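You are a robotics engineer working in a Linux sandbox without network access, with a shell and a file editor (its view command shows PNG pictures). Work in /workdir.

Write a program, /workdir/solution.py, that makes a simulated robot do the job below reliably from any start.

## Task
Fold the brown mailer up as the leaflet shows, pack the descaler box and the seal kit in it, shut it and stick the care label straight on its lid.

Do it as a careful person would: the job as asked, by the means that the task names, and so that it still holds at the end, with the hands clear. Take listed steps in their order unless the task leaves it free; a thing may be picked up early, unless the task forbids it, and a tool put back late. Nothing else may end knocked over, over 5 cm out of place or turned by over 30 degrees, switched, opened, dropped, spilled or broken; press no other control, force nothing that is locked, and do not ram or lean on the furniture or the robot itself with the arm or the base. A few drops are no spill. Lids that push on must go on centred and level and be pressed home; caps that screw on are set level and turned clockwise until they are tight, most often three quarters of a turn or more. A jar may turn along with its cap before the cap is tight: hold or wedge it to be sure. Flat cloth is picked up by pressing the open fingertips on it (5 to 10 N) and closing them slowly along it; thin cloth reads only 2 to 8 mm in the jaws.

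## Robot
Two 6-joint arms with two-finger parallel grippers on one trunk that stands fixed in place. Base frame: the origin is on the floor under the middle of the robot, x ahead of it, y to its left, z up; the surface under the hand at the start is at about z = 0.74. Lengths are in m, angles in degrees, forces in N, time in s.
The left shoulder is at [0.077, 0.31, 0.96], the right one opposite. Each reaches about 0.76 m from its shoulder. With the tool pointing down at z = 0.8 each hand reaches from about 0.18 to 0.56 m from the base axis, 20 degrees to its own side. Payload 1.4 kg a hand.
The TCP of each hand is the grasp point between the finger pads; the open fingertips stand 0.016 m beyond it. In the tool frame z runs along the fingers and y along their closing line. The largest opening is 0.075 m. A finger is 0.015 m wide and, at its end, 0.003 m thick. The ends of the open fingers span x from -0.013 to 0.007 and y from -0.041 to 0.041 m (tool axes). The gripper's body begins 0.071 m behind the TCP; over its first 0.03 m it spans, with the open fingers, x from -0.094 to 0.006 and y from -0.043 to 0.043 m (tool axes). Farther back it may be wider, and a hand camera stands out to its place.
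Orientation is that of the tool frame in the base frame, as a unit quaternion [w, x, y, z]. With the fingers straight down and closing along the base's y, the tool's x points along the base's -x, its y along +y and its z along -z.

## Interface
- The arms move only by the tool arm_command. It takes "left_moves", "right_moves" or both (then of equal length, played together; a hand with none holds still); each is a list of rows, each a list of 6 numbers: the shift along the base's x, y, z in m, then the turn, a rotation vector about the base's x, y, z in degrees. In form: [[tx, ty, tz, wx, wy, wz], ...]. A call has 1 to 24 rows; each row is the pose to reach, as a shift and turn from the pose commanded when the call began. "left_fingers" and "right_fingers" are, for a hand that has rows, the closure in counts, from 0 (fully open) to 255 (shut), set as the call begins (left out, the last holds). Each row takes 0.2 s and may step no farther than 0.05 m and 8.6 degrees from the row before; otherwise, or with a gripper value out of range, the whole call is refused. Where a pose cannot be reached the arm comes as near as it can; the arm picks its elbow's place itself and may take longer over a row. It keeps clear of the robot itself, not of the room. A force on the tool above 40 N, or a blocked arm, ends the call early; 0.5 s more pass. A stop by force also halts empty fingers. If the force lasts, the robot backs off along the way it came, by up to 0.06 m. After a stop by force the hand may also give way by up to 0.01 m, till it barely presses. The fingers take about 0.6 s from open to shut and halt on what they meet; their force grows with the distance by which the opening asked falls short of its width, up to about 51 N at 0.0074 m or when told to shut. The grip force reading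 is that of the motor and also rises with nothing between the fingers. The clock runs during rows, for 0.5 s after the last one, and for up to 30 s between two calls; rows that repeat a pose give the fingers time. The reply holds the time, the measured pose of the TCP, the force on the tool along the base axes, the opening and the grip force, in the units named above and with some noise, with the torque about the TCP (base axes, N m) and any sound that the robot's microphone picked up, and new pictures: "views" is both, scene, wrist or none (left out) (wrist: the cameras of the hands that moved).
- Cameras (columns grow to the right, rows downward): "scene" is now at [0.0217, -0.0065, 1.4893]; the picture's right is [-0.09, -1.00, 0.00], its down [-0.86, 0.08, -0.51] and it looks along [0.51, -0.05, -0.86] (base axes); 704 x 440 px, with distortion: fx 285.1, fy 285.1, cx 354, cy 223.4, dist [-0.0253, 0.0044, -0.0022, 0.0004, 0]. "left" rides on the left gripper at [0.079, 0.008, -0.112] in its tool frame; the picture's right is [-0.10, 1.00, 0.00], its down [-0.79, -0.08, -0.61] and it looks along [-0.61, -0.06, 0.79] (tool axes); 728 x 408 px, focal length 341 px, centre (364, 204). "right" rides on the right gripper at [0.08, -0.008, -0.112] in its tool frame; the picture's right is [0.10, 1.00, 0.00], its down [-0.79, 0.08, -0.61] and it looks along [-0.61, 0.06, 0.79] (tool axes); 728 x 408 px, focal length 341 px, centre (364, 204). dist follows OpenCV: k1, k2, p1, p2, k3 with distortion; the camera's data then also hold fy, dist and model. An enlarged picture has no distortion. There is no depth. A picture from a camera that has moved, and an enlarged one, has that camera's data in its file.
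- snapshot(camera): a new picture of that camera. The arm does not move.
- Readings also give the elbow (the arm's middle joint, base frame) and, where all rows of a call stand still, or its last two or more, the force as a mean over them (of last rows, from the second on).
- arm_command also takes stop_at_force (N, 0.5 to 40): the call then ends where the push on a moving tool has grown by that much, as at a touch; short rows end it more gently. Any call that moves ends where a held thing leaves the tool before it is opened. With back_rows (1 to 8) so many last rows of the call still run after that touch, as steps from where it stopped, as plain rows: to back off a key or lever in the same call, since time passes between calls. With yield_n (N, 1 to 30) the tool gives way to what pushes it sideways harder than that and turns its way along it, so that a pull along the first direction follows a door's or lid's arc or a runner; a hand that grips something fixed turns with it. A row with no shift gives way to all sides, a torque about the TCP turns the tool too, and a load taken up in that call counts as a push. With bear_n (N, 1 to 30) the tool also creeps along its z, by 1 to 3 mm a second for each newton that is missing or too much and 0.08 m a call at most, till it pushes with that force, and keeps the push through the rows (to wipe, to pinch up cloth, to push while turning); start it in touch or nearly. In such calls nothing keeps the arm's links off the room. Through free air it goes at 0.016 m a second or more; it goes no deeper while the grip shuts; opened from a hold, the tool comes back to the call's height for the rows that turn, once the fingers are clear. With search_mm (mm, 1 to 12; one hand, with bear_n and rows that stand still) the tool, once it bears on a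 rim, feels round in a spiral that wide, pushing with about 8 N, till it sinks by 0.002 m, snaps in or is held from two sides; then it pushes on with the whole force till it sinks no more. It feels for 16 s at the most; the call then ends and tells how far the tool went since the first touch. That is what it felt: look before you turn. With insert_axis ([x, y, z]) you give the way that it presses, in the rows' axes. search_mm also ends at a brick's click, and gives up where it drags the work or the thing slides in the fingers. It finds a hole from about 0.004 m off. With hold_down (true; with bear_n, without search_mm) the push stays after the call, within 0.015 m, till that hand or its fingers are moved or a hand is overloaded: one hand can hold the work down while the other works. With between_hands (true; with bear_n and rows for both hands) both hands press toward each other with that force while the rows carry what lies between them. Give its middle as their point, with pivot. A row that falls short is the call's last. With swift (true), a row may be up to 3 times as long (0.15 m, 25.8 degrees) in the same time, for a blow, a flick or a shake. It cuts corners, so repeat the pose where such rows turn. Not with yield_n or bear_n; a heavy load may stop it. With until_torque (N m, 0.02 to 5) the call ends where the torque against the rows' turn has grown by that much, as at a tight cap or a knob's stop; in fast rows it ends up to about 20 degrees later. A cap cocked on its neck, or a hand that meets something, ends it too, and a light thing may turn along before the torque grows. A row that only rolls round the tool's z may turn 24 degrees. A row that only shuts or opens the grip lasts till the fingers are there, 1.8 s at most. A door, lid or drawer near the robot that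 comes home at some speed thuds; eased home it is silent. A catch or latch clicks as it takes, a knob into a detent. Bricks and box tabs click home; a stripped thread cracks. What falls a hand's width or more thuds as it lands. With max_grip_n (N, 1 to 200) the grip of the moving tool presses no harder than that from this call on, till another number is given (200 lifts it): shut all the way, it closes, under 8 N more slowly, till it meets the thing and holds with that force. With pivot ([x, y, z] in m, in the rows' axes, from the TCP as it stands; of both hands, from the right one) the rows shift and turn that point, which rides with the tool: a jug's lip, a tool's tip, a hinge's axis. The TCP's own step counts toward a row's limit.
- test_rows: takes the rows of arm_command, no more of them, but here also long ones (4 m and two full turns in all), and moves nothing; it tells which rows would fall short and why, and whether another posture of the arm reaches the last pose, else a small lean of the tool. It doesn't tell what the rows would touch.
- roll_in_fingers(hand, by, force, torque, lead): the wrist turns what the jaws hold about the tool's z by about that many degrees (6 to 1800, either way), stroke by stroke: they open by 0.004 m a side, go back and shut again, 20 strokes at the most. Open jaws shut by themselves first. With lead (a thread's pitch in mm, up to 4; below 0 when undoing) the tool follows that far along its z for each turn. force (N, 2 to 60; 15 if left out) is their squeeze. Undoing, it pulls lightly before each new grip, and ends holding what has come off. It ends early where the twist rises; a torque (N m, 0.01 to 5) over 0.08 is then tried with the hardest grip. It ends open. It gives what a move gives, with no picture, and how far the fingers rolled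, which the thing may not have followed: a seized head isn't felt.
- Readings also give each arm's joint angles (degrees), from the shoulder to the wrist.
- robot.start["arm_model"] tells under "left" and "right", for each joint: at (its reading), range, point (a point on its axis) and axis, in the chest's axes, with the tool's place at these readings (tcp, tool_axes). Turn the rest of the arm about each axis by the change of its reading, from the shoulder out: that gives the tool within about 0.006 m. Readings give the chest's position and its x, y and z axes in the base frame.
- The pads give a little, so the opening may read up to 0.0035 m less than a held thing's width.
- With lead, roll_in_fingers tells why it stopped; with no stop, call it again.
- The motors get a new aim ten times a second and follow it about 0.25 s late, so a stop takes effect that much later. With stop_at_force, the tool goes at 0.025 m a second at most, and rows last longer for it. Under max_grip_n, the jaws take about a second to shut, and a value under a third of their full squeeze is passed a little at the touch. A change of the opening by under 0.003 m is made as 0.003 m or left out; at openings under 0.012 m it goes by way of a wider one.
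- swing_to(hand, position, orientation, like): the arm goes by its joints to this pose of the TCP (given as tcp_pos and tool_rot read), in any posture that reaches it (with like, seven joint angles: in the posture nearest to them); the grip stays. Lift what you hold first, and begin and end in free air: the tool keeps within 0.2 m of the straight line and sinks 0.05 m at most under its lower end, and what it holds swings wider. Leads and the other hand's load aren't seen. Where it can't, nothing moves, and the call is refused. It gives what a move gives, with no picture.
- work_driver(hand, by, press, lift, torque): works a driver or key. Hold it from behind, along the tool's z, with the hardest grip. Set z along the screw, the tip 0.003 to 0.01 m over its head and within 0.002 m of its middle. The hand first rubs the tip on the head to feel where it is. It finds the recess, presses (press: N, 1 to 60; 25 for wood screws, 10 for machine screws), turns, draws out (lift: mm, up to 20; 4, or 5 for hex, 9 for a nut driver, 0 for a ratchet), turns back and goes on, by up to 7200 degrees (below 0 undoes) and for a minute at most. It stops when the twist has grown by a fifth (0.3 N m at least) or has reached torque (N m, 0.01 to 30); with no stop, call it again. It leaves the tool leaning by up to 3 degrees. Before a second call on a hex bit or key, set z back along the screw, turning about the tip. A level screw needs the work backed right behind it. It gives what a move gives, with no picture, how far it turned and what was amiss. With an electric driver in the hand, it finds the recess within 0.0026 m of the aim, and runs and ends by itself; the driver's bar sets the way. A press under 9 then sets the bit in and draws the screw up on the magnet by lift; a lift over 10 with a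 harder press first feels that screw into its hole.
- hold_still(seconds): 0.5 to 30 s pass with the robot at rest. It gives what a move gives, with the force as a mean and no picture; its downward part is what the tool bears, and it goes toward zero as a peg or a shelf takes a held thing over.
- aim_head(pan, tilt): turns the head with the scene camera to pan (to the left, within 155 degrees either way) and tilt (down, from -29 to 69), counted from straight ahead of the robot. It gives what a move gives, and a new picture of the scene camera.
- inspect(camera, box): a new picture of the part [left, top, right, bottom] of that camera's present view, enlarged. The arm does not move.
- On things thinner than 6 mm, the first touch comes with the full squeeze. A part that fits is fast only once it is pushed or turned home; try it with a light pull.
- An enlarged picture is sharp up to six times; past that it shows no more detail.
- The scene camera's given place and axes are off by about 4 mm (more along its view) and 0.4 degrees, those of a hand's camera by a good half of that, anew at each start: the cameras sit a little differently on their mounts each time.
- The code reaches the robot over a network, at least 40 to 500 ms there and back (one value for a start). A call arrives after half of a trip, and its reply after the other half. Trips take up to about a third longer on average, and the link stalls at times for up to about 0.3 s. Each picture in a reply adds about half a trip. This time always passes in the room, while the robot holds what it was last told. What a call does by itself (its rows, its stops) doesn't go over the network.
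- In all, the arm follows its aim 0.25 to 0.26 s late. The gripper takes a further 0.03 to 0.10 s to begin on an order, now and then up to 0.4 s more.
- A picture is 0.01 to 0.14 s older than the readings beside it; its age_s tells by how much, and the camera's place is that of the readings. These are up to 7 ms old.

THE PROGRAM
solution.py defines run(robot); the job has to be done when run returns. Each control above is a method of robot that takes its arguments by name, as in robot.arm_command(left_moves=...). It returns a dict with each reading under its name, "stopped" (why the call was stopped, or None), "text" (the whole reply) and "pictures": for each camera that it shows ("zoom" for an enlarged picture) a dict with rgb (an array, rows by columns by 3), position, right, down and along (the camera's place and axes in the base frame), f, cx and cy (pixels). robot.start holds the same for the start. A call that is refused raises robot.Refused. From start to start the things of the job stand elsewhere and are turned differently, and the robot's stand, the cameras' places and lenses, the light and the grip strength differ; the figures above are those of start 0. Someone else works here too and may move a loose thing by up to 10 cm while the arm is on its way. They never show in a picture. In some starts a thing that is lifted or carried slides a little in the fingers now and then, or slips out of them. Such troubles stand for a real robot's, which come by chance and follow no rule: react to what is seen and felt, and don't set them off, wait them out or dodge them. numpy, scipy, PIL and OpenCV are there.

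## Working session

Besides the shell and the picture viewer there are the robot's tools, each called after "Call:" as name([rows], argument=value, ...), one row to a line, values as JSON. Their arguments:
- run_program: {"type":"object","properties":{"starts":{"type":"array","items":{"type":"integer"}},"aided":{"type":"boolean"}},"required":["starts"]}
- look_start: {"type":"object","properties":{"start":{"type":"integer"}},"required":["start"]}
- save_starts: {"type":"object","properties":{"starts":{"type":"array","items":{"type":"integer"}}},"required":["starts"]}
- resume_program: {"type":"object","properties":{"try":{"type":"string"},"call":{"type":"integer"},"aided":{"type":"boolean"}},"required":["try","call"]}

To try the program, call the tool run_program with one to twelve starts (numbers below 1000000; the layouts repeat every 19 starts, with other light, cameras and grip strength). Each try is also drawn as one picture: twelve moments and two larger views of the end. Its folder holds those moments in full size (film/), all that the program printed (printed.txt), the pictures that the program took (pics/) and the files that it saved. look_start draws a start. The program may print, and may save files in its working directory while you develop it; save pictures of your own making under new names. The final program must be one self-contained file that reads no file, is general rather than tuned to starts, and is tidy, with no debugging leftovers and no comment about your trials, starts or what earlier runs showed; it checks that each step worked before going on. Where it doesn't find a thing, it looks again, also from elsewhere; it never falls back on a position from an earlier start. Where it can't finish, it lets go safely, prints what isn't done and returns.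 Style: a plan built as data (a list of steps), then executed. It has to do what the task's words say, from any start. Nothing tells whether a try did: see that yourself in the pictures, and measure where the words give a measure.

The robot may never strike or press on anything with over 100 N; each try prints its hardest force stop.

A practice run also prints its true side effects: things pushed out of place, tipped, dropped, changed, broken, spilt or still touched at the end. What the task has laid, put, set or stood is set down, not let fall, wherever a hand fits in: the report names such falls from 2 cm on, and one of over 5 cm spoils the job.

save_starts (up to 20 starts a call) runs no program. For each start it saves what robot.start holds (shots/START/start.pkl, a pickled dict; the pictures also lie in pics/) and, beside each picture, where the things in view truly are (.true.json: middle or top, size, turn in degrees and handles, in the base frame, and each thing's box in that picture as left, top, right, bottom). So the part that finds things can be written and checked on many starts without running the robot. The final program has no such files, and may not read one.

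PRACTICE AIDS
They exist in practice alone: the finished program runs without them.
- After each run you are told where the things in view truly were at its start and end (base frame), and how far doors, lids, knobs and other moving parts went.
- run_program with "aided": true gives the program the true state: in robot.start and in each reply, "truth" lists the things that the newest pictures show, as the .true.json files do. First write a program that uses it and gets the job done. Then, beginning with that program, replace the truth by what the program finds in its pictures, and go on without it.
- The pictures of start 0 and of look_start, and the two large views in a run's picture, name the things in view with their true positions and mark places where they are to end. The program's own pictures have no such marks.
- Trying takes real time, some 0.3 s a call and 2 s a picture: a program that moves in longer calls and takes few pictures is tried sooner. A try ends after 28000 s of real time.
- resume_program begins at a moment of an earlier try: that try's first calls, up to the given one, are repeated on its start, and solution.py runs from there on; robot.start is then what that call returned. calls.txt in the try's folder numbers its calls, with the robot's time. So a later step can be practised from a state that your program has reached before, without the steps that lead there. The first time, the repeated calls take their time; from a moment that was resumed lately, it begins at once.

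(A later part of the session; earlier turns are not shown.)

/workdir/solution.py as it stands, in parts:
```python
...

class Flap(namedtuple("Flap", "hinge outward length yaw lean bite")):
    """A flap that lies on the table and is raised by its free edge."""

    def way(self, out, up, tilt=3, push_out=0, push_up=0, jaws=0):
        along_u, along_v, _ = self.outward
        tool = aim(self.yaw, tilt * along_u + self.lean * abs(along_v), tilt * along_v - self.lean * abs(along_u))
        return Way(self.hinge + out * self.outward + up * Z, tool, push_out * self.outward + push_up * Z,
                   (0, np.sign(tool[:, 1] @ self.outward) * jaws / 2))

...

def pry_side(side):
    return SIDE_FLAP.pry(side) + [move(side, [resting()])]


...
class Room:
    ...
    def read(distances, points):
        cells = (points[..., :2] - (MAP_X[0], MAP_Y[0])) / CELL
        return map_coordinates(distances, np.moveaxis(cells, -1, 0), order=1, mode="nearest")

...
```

```bash
cd /workdir; python3 - <<'P'
import re
s=open('runs/118_start400/solution.py').read()
a=s.index('class Flap('); b=s.index('def pry_side')
print(s[a:b])
P
cat scratch/t_pry3.py; cat scratch/t_pry.py
```

```text
class Flap(namedtuple("Flap", "hinge outward length yaw lean")):
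    """A flap that lies on the table and is raised by its free edge."""

    def way(self, out, up, tilt=3, push_out=0, push_up=0, jaws=0):
        along_u, along_v, _ = self.outward
        tool = aim(self.yaw, tilt * along_u + self.lean * abs(along_v), tilt * along_v - self.lean * abs(along_u))
        return Way(self.hinge + out * self.outward + up * Z, tool, push_out * self.outward + push_up * Z,
                   (0, np.sign(tool[:, 1] @ self.outward) * jaws / 2))

    def pad(self, beyond, up, push_in=0, push_up=0):
        """The outer pad of the open hand, this far beyond the free edge."""
        return self.way(self.length + beyond, up, 3, -push_in, push_up, OPEN)

    def pad_on_arc(self, angle, push=4.5, beyond=0):
        return self.pad(self.length * (cos(angle) - 1) + beyond, self.length * sin(angle),
                        push * cos(angle), -push * sin(angle) / 2)

    def pry(self, side):
        """Bends the flap up with a pad on its edge, in three ever deeper bites, so that it stays off the table."""
        pad, arc = self.pad, self.pad_on_arc
        bite = [pad(0, 0, 4.5, -3), pad(0, 0, 6, -3), pad(0, 0, 4.5)]
        rise = [arc(angle) for angle in (2, 4, 6, 8, 11, 14, 18, 22, 26, 30, 35, 40, 45)]
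        landing = [pad(7, 2.5), pad(7, 0, 0, -3)]
        return [move(side, [pad(12, 80), pad(10, 15)], OPEN),
                move(side, [pad(8, 8)] + landing, step=5),
                move(side, bite + [pad(0, 2.5, 4.5)] * 2 + [pad(1, 2.5)] + landing, step=2),
                move(side, bite + rise[:9], step=8),
                move(side, [arc(20, 2), arc(14, 1), arc(8, 0, 1), arc(5, 0, 5)] + landing, step=3),
                move(side, bite + rise, step=8, wait=2),
                move(side, [arc(36, 1.5), arc(28, 1), arc(20, 0), arc(12, 0, 2), arc(8, 0, 10)], step=3),
                move(side, [80])]

    def slip_under(self, side, z=4, depth=2, push=1):
        """Brings the closed fingers under the free edge."""
        return [move(side, [self.way(self.length + 10, 80, 14)], 0),
                move(side, [self.way(self.length + 10, z + 8, 14)]),
                move(side, [self.way(self.length + 8, z, 16), self.way(self.length - depth, z, 22, -push)], step=4)]

    def behind(self, angle, tilt=22, push_in=0, push=.7, depth=9):
        """The closed fingers behind the flap when it stands at this angle."""
        slope = max(angle, 100 - tilt)
        height = HALF_CARD + self.length * sin(angle) - depth * sin(slope) - 2 * cos(slope) * (angle > 90)
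        return self.way(self.length * cos(angle) - depth * cos(slope) + 2.5 * sin(slope), max(1, height), tilt,
                        -push * sin(angle) - push_in * cos(angle), push * cos(angle) - push_in * sin(angle))


SIDE_FLAP = Flap(vec(141, -15, 0), X, 58.6, 0, 0)
FRONT_FLAP = Flap(vec(50, -46, 0), -Y, 57.8, 90, 0)
WING_FLAP = Flap(vec(72.8, 158, 0), X, 49.7, 0, 15)



import sys; sys.path.insert(0,'tools')
from L import *
import glob
FL={'pry up the left side flap':(SIDE_FLAP,-1,'left inner wall'),'pry up the right side flap':(SIDE_FLAP,1,'right inner wall'),'pry up the front wall':(FRONT_FLAP,1,'front wall'),'pry up the right lid wing':(WING_FLAP,1,'right lid wing')}
for d in sorted(glob.glob('runs/*_start*')):
    n=int(d[5:8])
    if n not in map(int,sys.argv[1:]): continue
    try: D=pickle.load(open(d+'/dev.pkl','rb'))
    except: continue
    log=D['log']
    for i,(c,step,name,args,rep,read,aimed) in enumerate(log):
        if step in FL and name=='arm_command':
            fl,side,pn=FL[step]
            if args.get(HAND[side]+'_fingers')==0:
                look=[l for l in D['looks'] if l['call']<=c][-1]; F=Frame(*look['out'][0])
                seq=[l for l in log[i:i+14] if l[2]=='arm_command'][:7]
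                def pad(p,rep):
                    tcp,tool=p[side]; w=75
                    cs=[F.into(tcp+tool@(FINGERTIP+(0,s*w/2,0)))*(side,1,1)-fl.hinge for s in (1,-1)]
                    q=max(cs,key=lambda q:q@fl.outward); return q@fl.outward,q[2]
                ang=lambda rep:([x.get('now') for x in rep.get('truth') or [] if x['name']=='brown mailer '+pn]+[None])[0]
                o=''
                for k in (1,2,3,4,5):
                    a,b=pad(seq[k][5],seq[k][4]),pad(seq[k][6],seq[k][4])
                    o+=f' | {a[0]-b[0]:5.1f} {a[1]-b[1]:4.1f}'+(f' a{ang(seq[k][4]) or 0:3.0f}' if k in (3,5) else '')
                print(n,d.split('start')[1].rjust(3),SHORT(pn) if 0 else ''.join(w[0] for w in pn.split()).rjust(3),o,'->',ang(seq[6][4]))
import sys,glob,re,collections
rows=[]
for d in sorted(glob.glob('runs/*_start*')):
    n=int(d[5:8])
    if n<int(sys.argv[1]): continue
    try: t=open(d+'/printed.txt').read()
    except: continue
    if '[7] pry' not in t: continue
    s=int(d.split('start')[1]); out=[]
    for k,name in ((7,'liw'),(8,'riw'),(9,'fw'),(10,'rlw')):
        m=re.search(r'\[%d\] pry.*?(?=\n\[\d+\]|\nMOVED)'%k,t,re.S)
        if m: out.append(','.join(x for x in re.findall(r' %s=-?\d+/(-?\d+|nan)'%name,m.group(0))))
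    p=re.search(r'\[7\] pry.*?#\d+ (\[.*?\])',t).group(1)
    print(n,s,s%19,p,' | '.join(out))
```

```bash
cd /workdir; cat src/c_motion.py; cat src/z_dev.py
```

```text
# ---------------------------------------------------------------- motion

# A waypoint puts a point of the fingertips (touch, from their middle) at a place and pushes with a force.
# Waypoints are written for the right hand, and mirrored for the left. A plain number is a straight rise.
Way = namedtuple("Way", "at tool force touch", defaults=((0, 0, 0), (0, 0)))
Move = namedtuple("Move", "ways jaws step wait grip", defaults=(None, 25, 0, None))
Rows = namedtuple("Rows", "tcp tool force point")
POINTING_DOWN = np.diag([-1., 1, -1])
OPEN, FULL_PUSH = 75, 8


def aim(yaw=0, tilt=0, lean=0):
    """The tool pointing down, its camera yawed from the front to its own side, its top tilted outward
    and leant toward the lid."""
    return turn(Y, tilt) @ turn(X, -lean) @ turn(Z, 90 + yaw) @ POINTING_DOWN


def move(side, ways, jaws=None, **options):
    return Move({side: ways}, jaws, **options)


def for_hand(way, side):
    """A waypoint's place, tool, force and point of the tool, for one of the hands."""
    mirror = vec(side, 1, 1)
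    return (mirror * way.at, mirror[:, None] * way.tool * (1, side, 1), mirror * way.force,
            FINGERTIP + (way.touch[0], side * way.touch[1], 0))


def interpolate(state, ways, side, step, swivel=6):
    """Rows that lead from a state (TCP, tool, force) through the waypoints."""
    tcp, tool, force = state
    rows = []
    for way in ways:
        if isinstance(way, Way):
            at, to_tool, to_force, point = for_hand(way, side)
        else:
            point = FINGERTIP
            at, to_tool, to_force = (tcp + tool @ point) * (1, 1, 0) + way * Z, tool, np.zeros(3)
        start, swing = tcp + tool @ point, to_rotvec(to_tool @ tool.T)
        spans = (np.linalg.norm(at - start) / step, np.linalg.norm(swing) / swivel, np.linalg.norm(to_force - force) / 2.5)
        count = max(1, int(np.ceil(max(spans) - 1e-6)))
        share = np.arange(1, count + 1)[:, None] / count
        tools = from_rotvec(share * swing) @ tool
        rows.append((start + share * (at - start) - tools @ point, tools, force + share * (to_force - force),
                     np.tile(point, (count, 1))))
        tcp, tool, force = (values[-1] for values in rows[-1][:3])
    return Rows(*map(np.concatenate, zip(*rows)))


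def in_steps(start, poses):
    """The poses, with others put between wherever a step is longer than the robot takes."""
    steps = []
    for tcp, tool in poses:
        shift, swing = tcp - start[0], to_rotvec(tool @ start[1].T)
        count = int(max(np.linalg.norm(shift) / 49, np.linalg.norm(swing) / 8.5)) + 1
        steps += [(start[0] + shift * k / count, from_rotvec(swing * k / count) @ start[1]) for k in range(1, count + 1)]
        start = tcp, tool
    return steps


class Rig:
    """Drives both arms to true poses, allowing for their errors, friction and softness."""

    def __init__(self, robot):
        self.robot, self.reply = robot, robot.start
        self.arms = {side: Arm(side, robot.start) for side in HAND}
        self.commanded = {side: self.reading(side) for side in HAND}
        self.joints = {side: self.read_joints(side) for side in HAND}
        self.drift = {side: np.zeros(6) for side in HAND}
        self.force = {side: np.zeros(3) for side in HAND}
        self.misses = {side: [np.zeros(6)] * 3 for side in HAND}
        self.clicks = 0

    def call(self, name, **arguments):
        try:
            reply = getattr(self.robot, name)(**arguments)
        except self.robot.Refused as refusal:
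            raise Trouble(f"{name} was refused: {refusal}")
        if "left_tcp_pos" in reply:
            self.reply = reply
        self.clicks += len(re.findall(r"heard:.*click", reply.get("text", "")))
        return reply

    def reading(self, side):
        w, x, y, z = self.reply[f"{HAND[side]}_tool_rot"]
        return np.array(self.reply[f"{HAND[side]}_tcp_pos"]) * 1000 - TABLE_TOP, Rotation.from_quat([x, y, z, w]).as_matrix()

    def read_joints(self, side):
        return self.arms[side].inverse(*self.reading(side))

    def opening(self, side):
        return self.reply[f"{HAND[side]}_grip_width"] * 1000

    def state(self, side, frame):
        """Where the hand was last sent, in a frame."""
        tcp, tool = self.arms[side].true_pose(self.joints[side])
        return frame.into(tcp), frame.axes.T @ tool, self.force[side] @ frame.axes

    def hand_view(self, side):
        picture = self.call("snapshot", camera=HAND[side])["pictures"][HAND[side]]
        return View.of(picture)

    def height_over_aim(self, side):
        """How far the hand has stayed above where it was last sent."""
        arm = self.arms[side]
        return (arm.true_pose(self.read_joints(side))[0] - arm.true_pose(self.joints[side])[0])[2]

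    def joints_at(self, side, rows, frame):
        joints = self.arms[side].joints_for(frame.out(rows.tcp), frame.axes @ rows.tool)
        if self.arms[side].margin(joints).min() < 0:
            raise OutOfReach(f"the {HAND[side]} hand cannot reach that far")
        return joints

    def play(self, moves, frame):
        states = {side: self.state(side, frame) for side in HAND}

        def track(side, each):
            rows = interpolate(states[side], each.ways[side], side, each.step)
            states[side] = rows.tcp[-1], rows.tool[-1], rows.force[-1]
            return self.joints_at(side, rows, frame), rows.force @ frame.axes.T, rows.point

        for each, tracks in [(each, {side: track(side, each) for side in each.ways}) for each in moves]:
            options = {} if each.grip is None else {"max_grip_n": each.grip}
            if each.jaws is not None:
                options.update({f"{HAND[side]}_fingers": round(255 * (1 - each.jaws / OPEN)) for side in tracks})
            self.send({side: self.commands(side, *track) for side, track in tracks.items()}, each.wait, options)
            for side in tracks:
                self.note_miss(side)

    def go_and_play(self, moves, frame):
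        for side, ways in moves[0].ways.items():
            self.travel(side, ways[0], frame)
        self.play(moves, frame)

    def commands(self, side, joints, forces, points):
        """Poses to command so that the soft joints come to these angles and push with these forces."""
        arm, leads = self.arms[side], []
        for row in joints:
            self.drift[side] = np.clip(self.drift[side] + (row - self.joints[side]) / .15, -1, 1)
            self.joints[side] = row
            leads.append(self.drift[side] * JOINT_FRICTION)
        aims = joints + leads - self.usual_miss(side)
        pushes = arm.give(joints, forces, points)

        def poses(share):
            return list(zip(*arm.forward(np.clip(aims + share * pushes, arm.low + .3, arm.high - .3))))

        # A hard push aims far beyond the hand, and has to be eased where it would aim into the robot's trunk.
        hardest, share = np.linalg.norm(forces, axis=1).argmax(), 1
        push = np.linalg.norm(forces[hardest])
        while push > FULL_PUSH and share * push > 2 and self.falls_short(side, poses(1.05 * share)[hardest]):
            share -= 2 / push
        self.force[side] = share * forces[-1]
        return poses(share)

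    def rows(self, side, poses):
        tcp0, tool0 = self.commanded[side]
        return {f"{HAND[side]}_moves": [[*map(float, (tcp - tcp0) / 1000), *map(float, to_rotvec(tool @ tool0.T))] for tcp, tool in poses]}

    def falls_short(self, side, pose):
        return "would fall short" in self.call("test_rows", **self.rows(side, [pose]))["text"]

    def usual_miss(self, side):
        return np.mean(self.misses[side][-40:], 0)

    def note_miss(self, side):
        """Learns by how much the joints come to rest beside their aim in free air."""
        tcp, tool, force = self.state(side, AHEAD)
        miss = self.read_joints(side) - self.joints[side]
        if (tcp + tool @ FINGERTIP)[2] > 70 and not force.any() and np.abs(miss).max() < 2.5:
            self.misses[side].append(self.usual_miss(side) + np.clip(miss, -.7, .7))

    def send(self, tracks, wait=0, options=None, patience=3):
        tracks = {side: in_steps(self.commanded[side], poses) for side, poses in tracks.items()}
        count = max(map(len, tracks.values())) + wait
        tracks = {side: poses + poses[-1:] * (count - len(poses)) for side, poses in tracks.items()}
        done = 0
        while done < count:
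            arguments, before = dict(options or {}), dict(self.commanded)
            for side, poses in tracks.items():
                arguments.update(self.rows(side, poses[done:done + 24]))
            try:
                reply = self.call("arm_command", **arguments)
            except Trouble:
                # A refused call may have been broken off on its way.
                self.call("hold_still", seconds=.5)
                self.start_from_readings("")
                raise
            self.commanded.update({side: poses[done:done + 24][-1] for side, poses in tracks.items()})
            stopped = reply["stopped"] or ""
            at_rest = [side for side in HAND if all(np.linalg.norm(tcp - before[side][0]) < 15 for tcp, _ in tracks.get(side, []))]
            if patience and ("held thing" in stopped or any(f"{HAND[side]} hand" in stopped for side in at_rest)):
                # Card that leaves the jaws or jolts a hand at rest stops both where they stand, so both are sent on afresh.
                done += int(re.search(r"row (\d+)", stopped)[1])
                self.commanded = {side: self.reading(side) for side in HAND}
                self.send({side: [tracks[side][done - 1] if side in tracks else before[side]] for side in HAND}, 2, options, patience - 1)
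            elif stopped or re.search(r"short|out of reach|would meet", reply["text"]):
                self.start_from_readings(stopped)
                raise Trouble(stopped or "a hand fell short of its path")
            else:
                done += 24

    def start_from_readings(self, stopped):
        """After a movement has gone wrong, each hand is sent to where it stands."""
        for side, hand in HAND.items():
            stands, self.joints[side] = self.reading(side), self.read_joints(side)
            self.drift[side], self.force[side] = np.zeros(6), np.zeros(3)
            if not stopped:
                self.call("swing_to", hand=hand, position=self.reply[f"{hand}_tcp_pos"], orientation=self.reply[f"{hand}_tool_rot"],
                          like=self.reply[f"{hand}_joint angles"])
            self.commanded[side] = stands

    def travel(self, side, way, frame):
        """Goes by the joints to a far pose, no lower than the lower end."""
        arm = self.arms[side]
        rows = interpolate(self.state(side, frame), [way], side, 1000, 360)
        start, end = self.joints[side], self.joints_at(side, rows, frame)[-1]
        joints = np.linspace(start, end, int(np.abs(end - start).max() / 4) + 3)
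        tcp, tool = arm.forward(joints)
        for lift in (1, .75, .5, .25, 0):
            raised = arm.inverse(tcp + lift * np.outer(np.maximum(tcp[[0, -1], 2].min() - tcp[:, 2], 0), Z), tool)
            if arm.margin(raised).min() >= 0:
                joints = raised
                break
        self.send({side: self.commands(side, joints[1:], np.zeros((len(joints) - 1, 3)), FINGERTIP)})
        self.note_miss(side)


# ---- development harness
import pickle, time, traceback, os
np.set_printoptions(precision=1, suppress=True, linewidth=200)
SHORT = lambda n: ''.join(w[0] for w in n.split()) if ' ' in n else n
DEV = dict(calls=0, looks=[], t0=time.time(), log=[], step='')
def T(rig): return {t['name']: t for t in rig.reply_any.get('truth') or []} if hasattr(rig, 'reply_any') else {}
_call = Rig.call
def call(self, name, **k):
    DEV['calls'] += 1; r = _call(self, name, **k); self.reply_any = {'truth': r.get('truth')} if name != 'test_rows' else getattr(self, 'reply_any', {})
    extra = name != 'test_rows' and [l for l in r.get('text', '').split('\n') if re.search('heard|short|reach|meet|leant|stopped in', l)]
    if name == 'test_rows' and 'would fall short' in r['text']: print(' (eased)', end='')
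    if extra: print('   !', DEV['calls'], ' / '.join(extra)[:230])
    DEV['log'].append((DEV['calls'], DEV['step'], name, {a: b for a, b in k.items() if 'moves' not in a}, {a: b for a, b in r.items() if a not in ('pictures',)}, {s: self.arms[s].true_pose(self.read_joints(s)) for s in HAND}, {s: self.arms[s].true_pose(self.joints[s]) for s in HAND}))
    for t in r.get('truth') or []:
        if 'centre' in t and not t['name'].startswith('brown mailer ') and t['name'] in ('brown mailer', 'seal kit', 'descaler box', 'care label', 'care set board', 'label feeder'):
            c = np.array(t['centre']) * 1000; o = DEV.setdefault('where', {}).get(t['name']); DEV['where'][t['name']] = c; DEV.setdefault('first', {}).setdefault(t['name'], c); DEV.setdefault('last', {})[t['name']] = t
            near = min(np.linalg.norm(self.reading(s)[0] + TABLE_TOP - c) for s in HAND)
            if o is not None and np.linalg.norm(c - o) > 8 and (t['name'] in ('care set board', 'label feeder') or near > 40) and not ('slide' in DEV['step'] and t['name'] == 'brown mailer' and name == 'arm_command' and len(k) > 3): DEV.setdefault('moved', []).append(f"#{DEV['calls']} {t['name']} {(c - o).round()} near {near:.0f} in {DEV['step']}")
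    DEV.setdefault('angles', {}).update(true_angles(T(self)))
    return r
Rig.call = call
def true_angles(t):
    a = {n: t['brown mailer ' + n] for n in PANELS if 'brown mailer ' + n in t}
    return {n: v['now'] for n, v in a.items() if 'now' in v}
_fm = find_mailer
def find_mailer(view, table, on_table, balls, frame, expected, loose, locked):
    t0 = time.time(); out = _fm(view, table, on_table, balls, frame, expected, loose, locked); t = T(DEV['job'].rig); ta = DEV.get('angles', {}); m = t.get('brown mailer')
    e = vec(*(out[0].origin[:2] - np.array(m['centre'][:2]) * 1000), wrap(out[0].yaw - m['yaw'])) if m else None
    print(f"  #{DEV['calls']} {out[0].pose} e{e} s{out[2]:.2f}", ' '.join(f"{SHORT(n)}={out[1].get(n, 0):.0f}/{ta.get(n, np.nan):.0f}" for n in PANELS if n in loose or abs(ta.get(n, out[1].get(n, 0)) - out[1].get(n, 0)) > (13 if 'inner' in n or 'top' in n else 6)))
    DEV['looks'].append(dict(call=DEV['calls'], step=DEV['step'], view=tuple(view), table=table, frame=frame.pose, expected=expected, former=dict(DEV['job'].angles), loose=loose, locked=set(locked), truth=t, out=(out[0].pose, out[1], out[2])))
    return out
_Room = Room.__init__
def room_init(self, view, table, mailer, goods, label):
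    goods = list(goods); _Room(self, view, table, mailer, goods, label)
    DEV.setdefault('rooms', []).append(dict(view=tuple(view), table=table, frame=DEV['job'].frame.pose, goods=[g.pose for g in goods], label=label and label.pose, truth=T(DEV['job'].rig)))
Room.__init__ = room_init
_wp = Room.work_place
def work_place(self, arms, stages, now):
    g, least = _wp(self, arms, stages, now); print('  goal', g.pose, self.mailer_margins(stages[0].rim, g).round(), *(self.hand_margins(arms[s], stages[0].poses[s], g).round() for s in HAND), f'{least:.2f} now {self.work_strain(arms, stages, now):.2f}'); return g, least
def spy(cls, name, show):
    f = getattr(cls, name)
    def g(self, *a):
        r = f(self, *a); print(' ', name, show(r, *a)); return r
    setattr(cls, name, g)
spy(Job, 'lies_in_tray', lambda r, n: r); spy(Job, 'peel_label', lambda r, g, l: (r, tuple(g), l.pose))
_hoa = Rig.height_over_aim
def hoa(self, side):
    r = _hoa(self, side)
    if self.state(side, AHEAD)[0][2] > 40: print(f' h{r:.1f}', end='')
    return r
Rig.height_over_aim = hoa
spy(Room, 'edge_to_shove', lambda r, *a: r and r.pose)
_rl = refind_label
def refind_label(view, frame, height, doubt):
    r = _rl(view, frame, height, doubt)
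    if doubt != .1 or height != FEEDER.height: print('  label', frame.into(r.frame.origin), round(wrap(r.frame.yaw - frame.yaw), 1), round(r.bottom), round(r.share, 2))
    return r
Room.work_place = work_place
_sight = Arm.sight
def sight(self, view, joints, faces):
    before = self.true_pose(joints)[0]; b = self.true_view(view, joints); ok = _sight(self, view, joints, faces)
    if ok: s = self.sightings[-1]; a = self.true_view(view, joints); d = lambda v: np.linalg.norm(s.place + s.axes @ v.axes.T @ (before - v.place) - before); print(f' cal {d(b):.1f}>{d(a):.1f}', end='')
    else: print(' cal X', end='')
    return ok
Arm.sight = sight
_touch = Arm.touch
def touch(self, joints):
    low = lambda: (lambda p: (p[0] + (FINGERTIP + BLADE) @ p[1].T)[:, 2].min())(self.true_pose(joints)); a = low(); _touch(self, joints); print(f' touch {a:.1f}>{low():.1f}', end='')
Arm.touch = touch
def plain(o):
    if isinstance(o, tuple) and hasattr(o, '_fields'): return ('NT', type(o).__name__, [plain(v) for v in o])
    if isinstance(o, (list, tuple)): return type(o)(plain(v) for v in o)
    if isinstance(o, dict): return {k: plain(v) for k, v in o.items()}
    if type(o).__name__ in ('Job', 'Rig', 'Arm', 'Room', 'Frame'): return ('OB', type(o).__name__, {k: plain(v) for k, v in o.__dict__.items() if k not in ('robot', 'reply')})
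    return o
def unplain(o):
    if isinstance(o, tuple) and len(o) == 3 and isinstance(o[0], str) and o[0] == 'NT': return globals()[o[1]](*map(unplain, o[2]))
    if isinstance(o, tuple) and len(o) == 3 and isinstance(o[0], str) and o[0] == 'OB': c = globals()[o[1]]; x = c.__new__(c); x.__dict__.update(unplain(o[2])); return x
    if isinstance(o, (list, tuple)): return type(o)(unplain(v) for v in o)
    if isinstance(o, dict): return {k: unplain(v) for k, v in o.items()}
    return o
def tr(job, *names):
    t = T(job.rig); return ' '.join(f"{n[:4]} {job.frame.into(np.array(t[n]['centre']) * 1000 - TABLE_TOP).round()} y{wrap(t[n]['yaw'] - job.frame.yaw):.0f} t{t[n]['tilt']}" for n in names or ('seal kit', 'descaler box', 'care label') if n in t)
def keep(job, tag, side=None, names=()):
    v = job.hand_view(side) if side else job.close_up(job.frame, job.angles); a = job.rig.arms[side or 1]
    pickle.dump(dict(view=tuple(v), truth=T(job.rig), frame=job.frame.pose, table=job.table, pose=a.true_pose(job.rig.read_joints(side or 1))), open(f'k_{tag}.pkl', 'wb'))
    print(' #', DEV['calls'], tag, tr(job, *names), 'w', round(job.rig.opening(-1), 1), round(job.rig.opening(1), 1))
def stepwise(job, moves, frame=None, tag=None, every=0):
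    frame = frame or job.frame; n = 0
    for m in moves:
        (side, ways), = m.ways.items()
        for k, w in enumerate(ways):
            job.rig.play([m._replace(ways={side: [w]}, wait=m.wait * (k == len(ways) - 1))], frame); n += 1
            if every and n % every == 0: keep(job, f'{tag}{n}'); keep(job, f'{tag}{n}h', side)
_bo = Job.back_off
def back_off(self): DEV.setdefault('retries', []).append(f"{DEV['calls']} {DEV['step']}"); _bo(self)
Job.back_off = back_off
def dump(job, tag): pickle.dump((DEV['step'], DEV['calls'], plain(job)), open(f"{tag}_{DEV['calls']}.pkl", 'wb'))
def steps(job, first, last):
    for s in PLAN[[first in s.task for s in PLAN].index(True):[last in s.task for s in PLAN].index(True) + 1]:
        DEV['step'] = s.task; print(s.task); s.action(job, *s.arguments)
def run(robot):
    first = 0
    if RESUME:
        task, DEV['calls'], job = pickle.load(open('/workdir/runs/' + RESUME, 'rb')); job = unplain(job); job.rig.robot, job.rig.reply = robot, robot.start
        first = [s.task for s in PLAN].index(FROM or task) + (not FROM)
        job.__dict__ = {**Job(robot).__dict__, **job.__dict__}; job.rig.__dict__ = {**Rig(robot).__dict__, **job.rig.__dict__}
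    else: job = Job(robot)
    DEV['job'] = job; end = 'DONE'
    try:
        if 'experiment' in globals(): experiment(job); return
        for n, step in list(enumerate(PLAN))[first:]:
            DEV['step'] = step.task; print(f'\n[{n}] {step.task}', end=''); job.attempt(step)
            pickle.dump((step.task, DEV['calls'], plain(job)), open(f"s{n:02d}_{DEV['calls']}.pkl", 'wb'))
            if UNTIL and UNTIL in step.task: break
    except Trouble as e: end = f'TROUBLE in [{n}] {DEV["step"]}: {e}' if 'experiment' not in globals() else f'TROUBLE {e}'
    except Exception: end = 'CRASH ' + traceback.format_exc()[-700:]
    finally:
        pickle.dump((DEV['step'], DEV['calls'], plain(job)), open(f"end_{DEV['calls']}.pkl", 'wb'))
        for l in DEV['looks'] + DEV.get('rooms', []): l['view'] = (cv2.imencode('.png', l['view'][0])[1],) + l['view'][1:]
        pickle.dump({k: DEV.get(k) for k in ('looks', 'rooms', 'log')}, open('dev.pkl', 'wb'))
        print('MOVED', *DEV.get('moved', []), sep='\n  ')
        L = DEV.get('last', {}); summary = ''
        if 'brown mailer' in L:
            m = L['brown mailer']; F = Frame(*np.array(m['centre'][:2]) * 1000, m['yaw'])
            summary = f'box {F.pose} ' + ' '.join(f"{n[:4]} {F.into(np.array(L[n]['centre']) * 1000 - TABLE_TOP).round()} y{wrap(L[n]['yaw'] - F.yaw):.0f} t{L[n]['tilt']}" for n in ('seal kit', 'descaler box', 'care label') if n in L)
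            summary += ' ' + ' '.join(f'{SHORT(n)}={v:.0f}' for n, v in DEV['angles'].items() if abs(v - 90) > 3.5 and abs(v) > 2)
        print('\n' + '=' * PAD + '\n', end, 'calls', DEV['calls'], 'real', round(time.time() - DEV['t0']), 'sim', job.rig.reply['t'], 'clicks', job.rig.clicks, 'retries', DEV.get('retries', []), DEV.get('say', summary))
```

```bash
cd /workdir; python3 scratch/t_pry.py 99; python3 scratch/t_pry3.py 118 122 | grep " fw "
```

```text
116 304 0 [363.1 -60.4 -93.4] 1,15 | 9 | 0,1,18 | 21
116 305 1 [365.1   0.5 -98.4] 11 | 7 | 16 | 20
116 306 2 [380.  -86.8 -94.6] 8 | 10 | 16 | 20
116 307 3 [401.3  -8.  -96.7] 10 | 1,6 | 15 | 16
116 308 4 [362.2 -61.8 -95.8] 8 | 7 | 16 | 18
116 309 5 [370.8  28.1 -91.4] 9 | 8 | 19 | 22
116 313 9 [393.6 -20.  -90.3] 8 | 9 | 20 | 12
116 315 11 [ 341.6   42.4 -100.6] 0,0,0,-0,0,0,-0,15 | -0,4 | 21 | -0,-0,19
116 318 14 [ 367.4 -125.   -97.1] 0,0,13 | 10 | 5,23 | 15
116 322 18 [393.4 -50.  -93.1] 7 | 11 | 15 | 21
118 400 1 [366.3   2.4 -98.7] 11 | 5 | 16 | 19
118 401 2 [384.8 -81.5 -93.4] 12 | 10 | 0,20 | 20
118 402 3 [395.7  -2.4 -96.4] 5 | 10 | 15 | 22
118 403 4 [359.3 -63.7 -95.3] 14 | 7 | 14 | 19
118 404 5 [377.4  22.  -93.1] 11 | 5 | 20 | 22
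118 405 6 [365.5 -12.9 -96.7] 9 | 5 | 15 | 22
118 406 7 [359.2  36.9 -96.8] 12 | -0,10 | 15 | 22
118 407 8 [413.3 -50.9 -93.7] 12 | 6 | 19 | 21
118 408 9 [397.  -19.2 -90. ] 8 | 5 | 0,0,0,2,14 | 20
118 409 10 [363.6 -44.8 -91.5] 5 | 11 | 1,23 | 19
118 410 11 [ 346.4   32.1 -103.1] 13 | 3 | 18 | 20
118 411 12 [401.9 -30.9 -93. ] 9 | 11 | 15 | 22
122 412 13 [375.9 -84.3 -92.1] 4 | 11 | 0,0,1,19 | 18
122 413 14 [ 360.2 -130.5  -97.1] 4 | 13 | 2,19 | 22
122 414 15 [398.5 -91.5 -93.2] 13 | 12 | 0,0,0,3,18 | 23
122 415 16 [368.8 -74.9 -97.2] 10 | 7 | 16 | 22
122 416 17 [369.4  15.1 -98.6] 12 | 2,5 | 15 | 23
122 417 18 [379.9 -42.6 -92.4] 9 | 8 | 1,0,0,0,1,17,23 | 20
122 419 1 [364.2   3.7 -97.9] 12 | 3 | 15 | 23
122 422 4 [363.3 -59.7 -96.3] 8 | 7 | 14 | 24
122 427 9 [392.1 -12.9 -89.2] 4 | 12 | 17 | 17
122 437 0 [355.8 -64.8 -94.6] 3 | 5 | 0,0,0,0,0,0,1,1,1
122 448 11 [ 329.7   33.9 -106.7] 12 | 2,5 | 16 | 23
122 515 2 [379.8 -85.  -93.5] 8 | 12 | 0,0,0,0,0,1,1,0,1
118 401  fw  |   1.2 -0.1 |   0.4 -0.2 | -19.8  2.8 a  0 |   0.9 -0.2 | -16.5  1.3 a  0 -> 0.4
118 401  fw  |   1.5 -0.3 |   0.4 -0.3 | -11.9  3.2 a  3 |  -0.3 -0.1 |  -4.2 -0.9 a 46 -> 19.9
118 404  fw  |   0.9  0.4 |   0.7  0.1 |  -2.6 -3.4 a 22 |  -0.3  0.1 |  -4.3 -1.4 a 46 -> 20.0
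118 407  fw  |   1.1 -0.8 |   0.5 -0.5 |  -2.5 -0.5 a 25 |  -0.2 -0.7 |  -3.0 -1.9 a 45 -> 19.3
118 408  fw  |   1.0  0.5 |  -0.6  0.5 | -17.1  2.0 a  0 |  -1.0  0.6 | -16.0  1.7 a  0 -> 0.4
118 408  fw  |   1.7  1.0 |  -0.3  0.7 | -16.0  3.2 a  0 |  -0.7  0.6 | -16.8  1.7 a  0 -> 0.4
118 408  fw  |   0.6  0.7 |  -0.7  0.6 | -16.5  3.8 a  0 |   0.1  0.6 | -16.7  1.1 a  0 -> 0.4
118 408  fw  |   0.5  0.6 |   2.3  1.4 |   1.9  1.0 a  0 |   2.1  0.9 |   1.7 26.6 a  0 -> None
118 408  fw  |   1.8  0.2 |  -1.2  0.7 | -16.3  4.7 a  0 |  -0.6  0.5 | -14.8  0.1 a  2 -> 1.8
118 408  fw  |   1.8  0.4 |  -2.0  0.8 |  -2.4 -1.7 a 23 |  -1.0  0.7 |  -5.5 -1.2 a 14 -> 14.0
118 409  fw  |   0.6 -0.5 |   1.6 -0.1 | -18.3  3.4 a  0 |  -0.9 -0.2 | -16.2 -0.7 a  1 -> 0.7
118 409  fw  |   1.7 -0.4 |  -0.5 -0.1 |  -2.9  0.2 a 27 |  -1.0 -0.2 |  -5.8 -1.8 a 49 -> 22.8
118 410  fw  |   0.4  0.6 |   0.3  0.5 |  -2.9 -3.4 a 22 |   0.2  0.3 |  -2.6 -4.1 a 42 -> 18.3
122 412  fw  |   1.7 -0.1 |  -5.8  4.2 |   1.4 -0.2 a  1 | -19.5  2.7 |   0.6 -0.1 a  0 -> 0.0
122 412  fw  |   1.2 -0.1 |  -3.0  4.2 |   0.5  0.1 a  1 | -19.7  2.4 |   0.3 -0.0 a  0 -> 0.0
122 412  fw  |   0.2  0.0 |  -5.3  5.0 |   0.8 -0.0 a  1 | -20.5  2.7 |  -0.1  0.0 a  0 -> 0.9
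122 412  fw  |   1.0 -0.5 |  -1.0  0.1 |  -0.4  0.0 a  1 |  -0.4  0.0 |  -0.0 -0.7 a  1 -> 0.9
122 412  fw  |   0.8 -0.1 |  -5.2  4.2 |   1.7 -0.1 a  1 | -10.4  1.8 |   0.9 -0.1 a  5 -> 44.7
122 413  fw  |   0.8  0.3 |  -5.5  5.0 |   1.1  0.3 a  1 | -18.6  2.8 |   0.3  0.6 a  0 -> 1.6
122 413  fw  |   1.3  0.4 |  -6.4  3.9 |  -1.4  0.6 a  2 |  -4.1 -0.5 |  -0.8  0.2 a  6 -> 45.2
122 414  fw  |   0.7 -0.5 |  -4.5  3.3 |   1.1 -0.3 a  1 | -18.9  2.6 |   1.4 -0.2 a  0 -> 0.1
122 414  fw  |   0.4 -0.3 |  -4.5  3.6 |   1.5 -0.2 a  1 | -20.2  2.7 |   0.9 -0.2 a  0 -> 0.1
122 414  fw  |   1.2 -0.3 |  -6.5  3.5 |   1.7 -0.2 a  1 | -20.8  3.4 |   0.4 -0.3 a  0 -> 0.2
122 414  fw  |   0.2 -0.6 |  -2.2  0.1 |  -2.2  0.1 a  0 |  -2.1  0.1 |  -0.6  0.6 a  0 -> None
122 414  fw  |   0.4 -0.3 |  -6.1  4.2 |   1.6 -0.5 a  1 | -19.0  4.4 |   0.3 -0.2 a  0 -> 2.6
122 414  fw  |   0.7 -0.3 |  -5.8  1.0 | -14.7  0.5 a  3 |  -4.2 -0.4 |  -6.9 -2.6 a 24 -> 5.6
122 417  fw  |   0.6 -0.0 |  -5.7  2.9 |   0.6 -0.1 a  1 | -18.5  2.3 |  -0.1 -0.2 a  0 -> 1.1
122 417  fw  |   1.0 -0.1 |  -6.1  4.2 |   0.6 -0.1 a  1 | -18.7  1.3 |   0.4  0.0 a  0 -> 0.0
122 417  fw  |   0.6 -0.1 |  -5.3  4.2 |   0.2  0.1 a  1 | -20.5  3.4 |   1.0  0.2 a  0 -> 0.1
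122 417  fw  |   1.5  0.5 |  -1.0  1.3 |  -1.3  1.1 a  0 |  -1.2  1.1 |   1.9 27.9 a  0 -> None
122 417  fw  |   1.3 -0.1 |  -6.9  4.1 |   0.5  0.0 a  1 | -19.3  1.9 |  -0.3  0.2 a  0 -> 0.0
122 417  fw  |   1.4  0.2 |  -3.8  4.1 |   1.1 -0.0 a  1 | -17.2  3.9 |   0.2  0.0 a  0 -> 1.0
122 417  fw  |   1.3  0.0 |  -5.8  3.0 |   0.6 -0.0 a  2 |  -2.0 -2.0 |   1.1  0.1 a  6 -> 44.4
122 417  fw  |  -1.2  0.4 |  -1.9 -1.1 |  -1.5 -1.1 a 17 |  -1.4 -1.1 |   1.0 -1.0 a 17 -> 16.7
122 417  fw  |   1.6 -0.0 |  -6.5  3.5 |  -0.6 -0.1 a 20 | -12.5 -1.2 |  -0.3 -0.1 a 20 -> 50.0
122 427  fw  |   1.2  0.8 |  -6.3  4.6 |  -1.0  0.6 a  1 |  -2.5 -1.1 |  -2.3  0.8 a  4 -> 40.4
122 437  fw  |   1.3 -0.3 |  -4.7  4.2 |  -0.9  0.1 a  1 | -18.2  2.6 |   0.5 -0.0 a  0 -> 0.0
122 437  fw  |   1.5  0.1 |  -6.9  3.6 |   0.2 -0.1 a  1 | -18.4  2.2 |  -0.8  0.1 a  0 -> 0.1
122 437  fw  |   2.3 -0.2 |  -7.3  3.7 |   1.2 -0.0 a  0 | -21.1  3.4 |   0.2  0.1 a  1 -> 0.0
122 437  fw  |   1.9  1.3 |   0.1  2.4 |   0.1  2.2 a  0 |   0.1  2.2 |  -0.6 -3.1 a  0 -> None
122 437  fw  |   1.7 -0.2 |  -6.1  3.9 |   0.4 -0.1 a  1 | -18.2  1.9 |  -0.3 -0.1 a  0 -> 0.0
122 437  fw  |   1.9 -0.2 |  -6.6  4.4 |  -0.3 -0.1 a  1 | -18.6  1.7 |  -0.1 -0.2 a  0 -> 0.0
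122 437  fw  |   2.0 -0.2 |  -6.0  4.9 |   0.6 -0.2 a  1 | -21.0  3.0 |  -0.0 -0.2 a  1 -> 0.0
122 437  fw  |  -0.3  0.4 |   2.1  2.8 |   2.5  2.8 a  0 |   2.9  2.8 |  -0.6 35.1 a  0 -> 0.0
122 437  fw  |   2.4 -0.3 |  -4.5  5.3 |   0.3 -0.1 a  1 | -16.8  2.5 |   0.2 -0.2 a  0 -> 1.0
122 437  fw  |   0.8 -0.3 |  -4.2  5.0 |   0.8 -0.2 a  2 | -16.0  1.6 |   0.4 -0.1 a  0 -> 1.1
122 437  fw  |   3.2 -0.1 |  -6.1  4.7 |   1.8 -0.2 a  2 | -15.9  3.1 |   0.9 -0.1 a  1 -> 1.4
122 448  fw  |   0.5  1.4 |  -5.5  3.8 |  -1.3  1.5 a  1 |   6.9 -22.0 |  -3.0 -23.4 a  1 -> 17.1
122 515  fw  |  -0.5 -0.2 |  -4.9  3.4 |   0.1 -0.2 a  1 | -20.5  3.0 |  -0.4 -0.3 a  0 -> 0.2
122 515  fw  |   1.6 -0.0 |  -5.7  3.0 |   0.2 -0.2 a  1 | -20.2  2.7 |  -0.6 -0.3 a  0 -> 0.4
122 515  fw  |   2.1 -0.1 |  -3.6  3.5 |   1.8 -0.2 a  1 | -24.5  3.9 |   0.5 -0.0 a  1 -> 0.0
122 515  fw  |  -0.1  0.1 |  -0.7 -0.7 |  -0.2 -0.6 a  0 |  -0.1 -0.6 |  -0.7 -0.0 a  0 -> None
122 515  fw  |   0.4 -0.2 |  -6.8  4.3 |   0.5  0.2 a  1 | -22.7  3.8 |   0.2  0.1 a  0 -> 0.0
122 515  fw  |   1.4  0.1 |  -5.1  2.8 |   0.8 -0.0 a  1 | -22.0  2.8 |   0.7  0.0 a  1 -> 0.0
122 515  fw  |   0.2  0.1 |  -4.0  3.6 |  -0.8 -0.0 a  1 | -21.2  3.3 |   0.5  0.2 a  0 -> 1.2
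122 515  fw  |   1.0 -1.1 |   0.3 -0.3 |   0.2 -0.5 a  1 |   0.3 -0.5 |  -1.8 -1.0 a  1 -> None
122 515  fw  |   1.1 -0.0 |  -3.6  4.6 |   1.4 -0.1 a  1 | -21.1  3.8 |   0.7  0.0 a  0 -> 1.1
122 515  fw  |   1.6 -0.1 |  -5.4  3.8 |   0.9 -0.1 a  1 | -17.6  3.5 |   0.3 -0.2 a  0 -> 0.4
122 515  fw  |   1.9 -0.2 |  -4.0  2.7 |   0.8 -0.1 a  2 | -19.7  3.6 |  -0.5 -0.1 a  0 -> 1.0
```

```bash
cd /workdir; ls exp; ls runs/122_start437 | head -30; cat tools/L.py | head -40
```

```text
e1.py
e10.py
e11.py
e12.py
e13.py
e14.py
e15.py
e16.py
e17.py
e18.py
e19.py
e2.py
e20.py
e21.py
e22.py
e23.py
e24.py
e25.py
e26.py
e27.py
e28.py
e29.py
e3.py
e30.py
e31.py
e32.py
e33.py
e34.py
e35.py
e36.py
e37.py
e38.py
e39.py
e4.py
e40.py
e5.py
e6.py
e7.py
e8.py
e9.py
lab1.py
lab2.py
lab3.py
n1.py
n2.py
n3.py
n4.py
n5.py
n6.py
peel.py
peel2.py
probe7.py
probe7b.py
pry1.py
w1.py
w2.py
calls.txt
dev.pkl
end_372.pkl
film
film.png
pics
printed.txt
s00_5.pkl
s01_10.pkl
s02_40.pkl
s03_59.pkl
s04_104.pkl
s05_153.pkl
s06_155.pkl
s07_170.pkl
s08_188.pkl
solution.py
import pickle,sys,glob,os
src=''.join(open(f).read() for f in sorted(glob.glob('/workdir/src/[a-y]_*.py'))); exec(src)
np.set_printoptions(precision=1,suppress=True,linewidth=200)
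sys.path.insert(0,'/workdir/tools'); from montage import montage
def rundir(r):
    n,_,s=str(r).partition("."); return sorted(glob.glob(f"/workdir/runs/{int(n):03d}_start"+(s or "*")))[0]
def dev(r): return pickle.load(open(rundir(r)+'/dev.pkl','rb'))
def vw(l): return View(cv2.imdecode(l['view'][0],1),*l['view'][1:])
def draw(v,faces,col=(0,0,255),im=None):
    im=v.rgb[...,::-1].copy() if im is None else im
    for f in faces: cv2.polylines(im,[np.int32((v.project(f)-.5)*8)],True,col,1,cv2.LINE_AA,3)
    return im
def tang(t): return {n:t['brown mailer '+n]['now'] for n in PANELS if 'now' in t.get('brown mailer '+n,{})}
_z=open('/workdir/src/z_dev.py').read(); exec(_z[_z.index('def plain'):_z.index('def tr(')])
def endjob(r): return unplain(pickle.load(open(glob.glob(rundir(r)+'/end_*.pkl')[0],'rb'))[2])
def joints(arm,side,moves,F):
    p=poses_of(moves,side); return arm.joints_for(F.out(p.tcp),F.axes@p.tool)
def picv(r,n):
    import json; from PIL import Image
    f=glob.glob(rundir(r)+f'/pics/{n:03d}_*.png')[0]; d=json.load(open(f[:-3]+'json')); d['rgb']=np.array(Image.open(f).convert('RGB')); return View.of(d)
```

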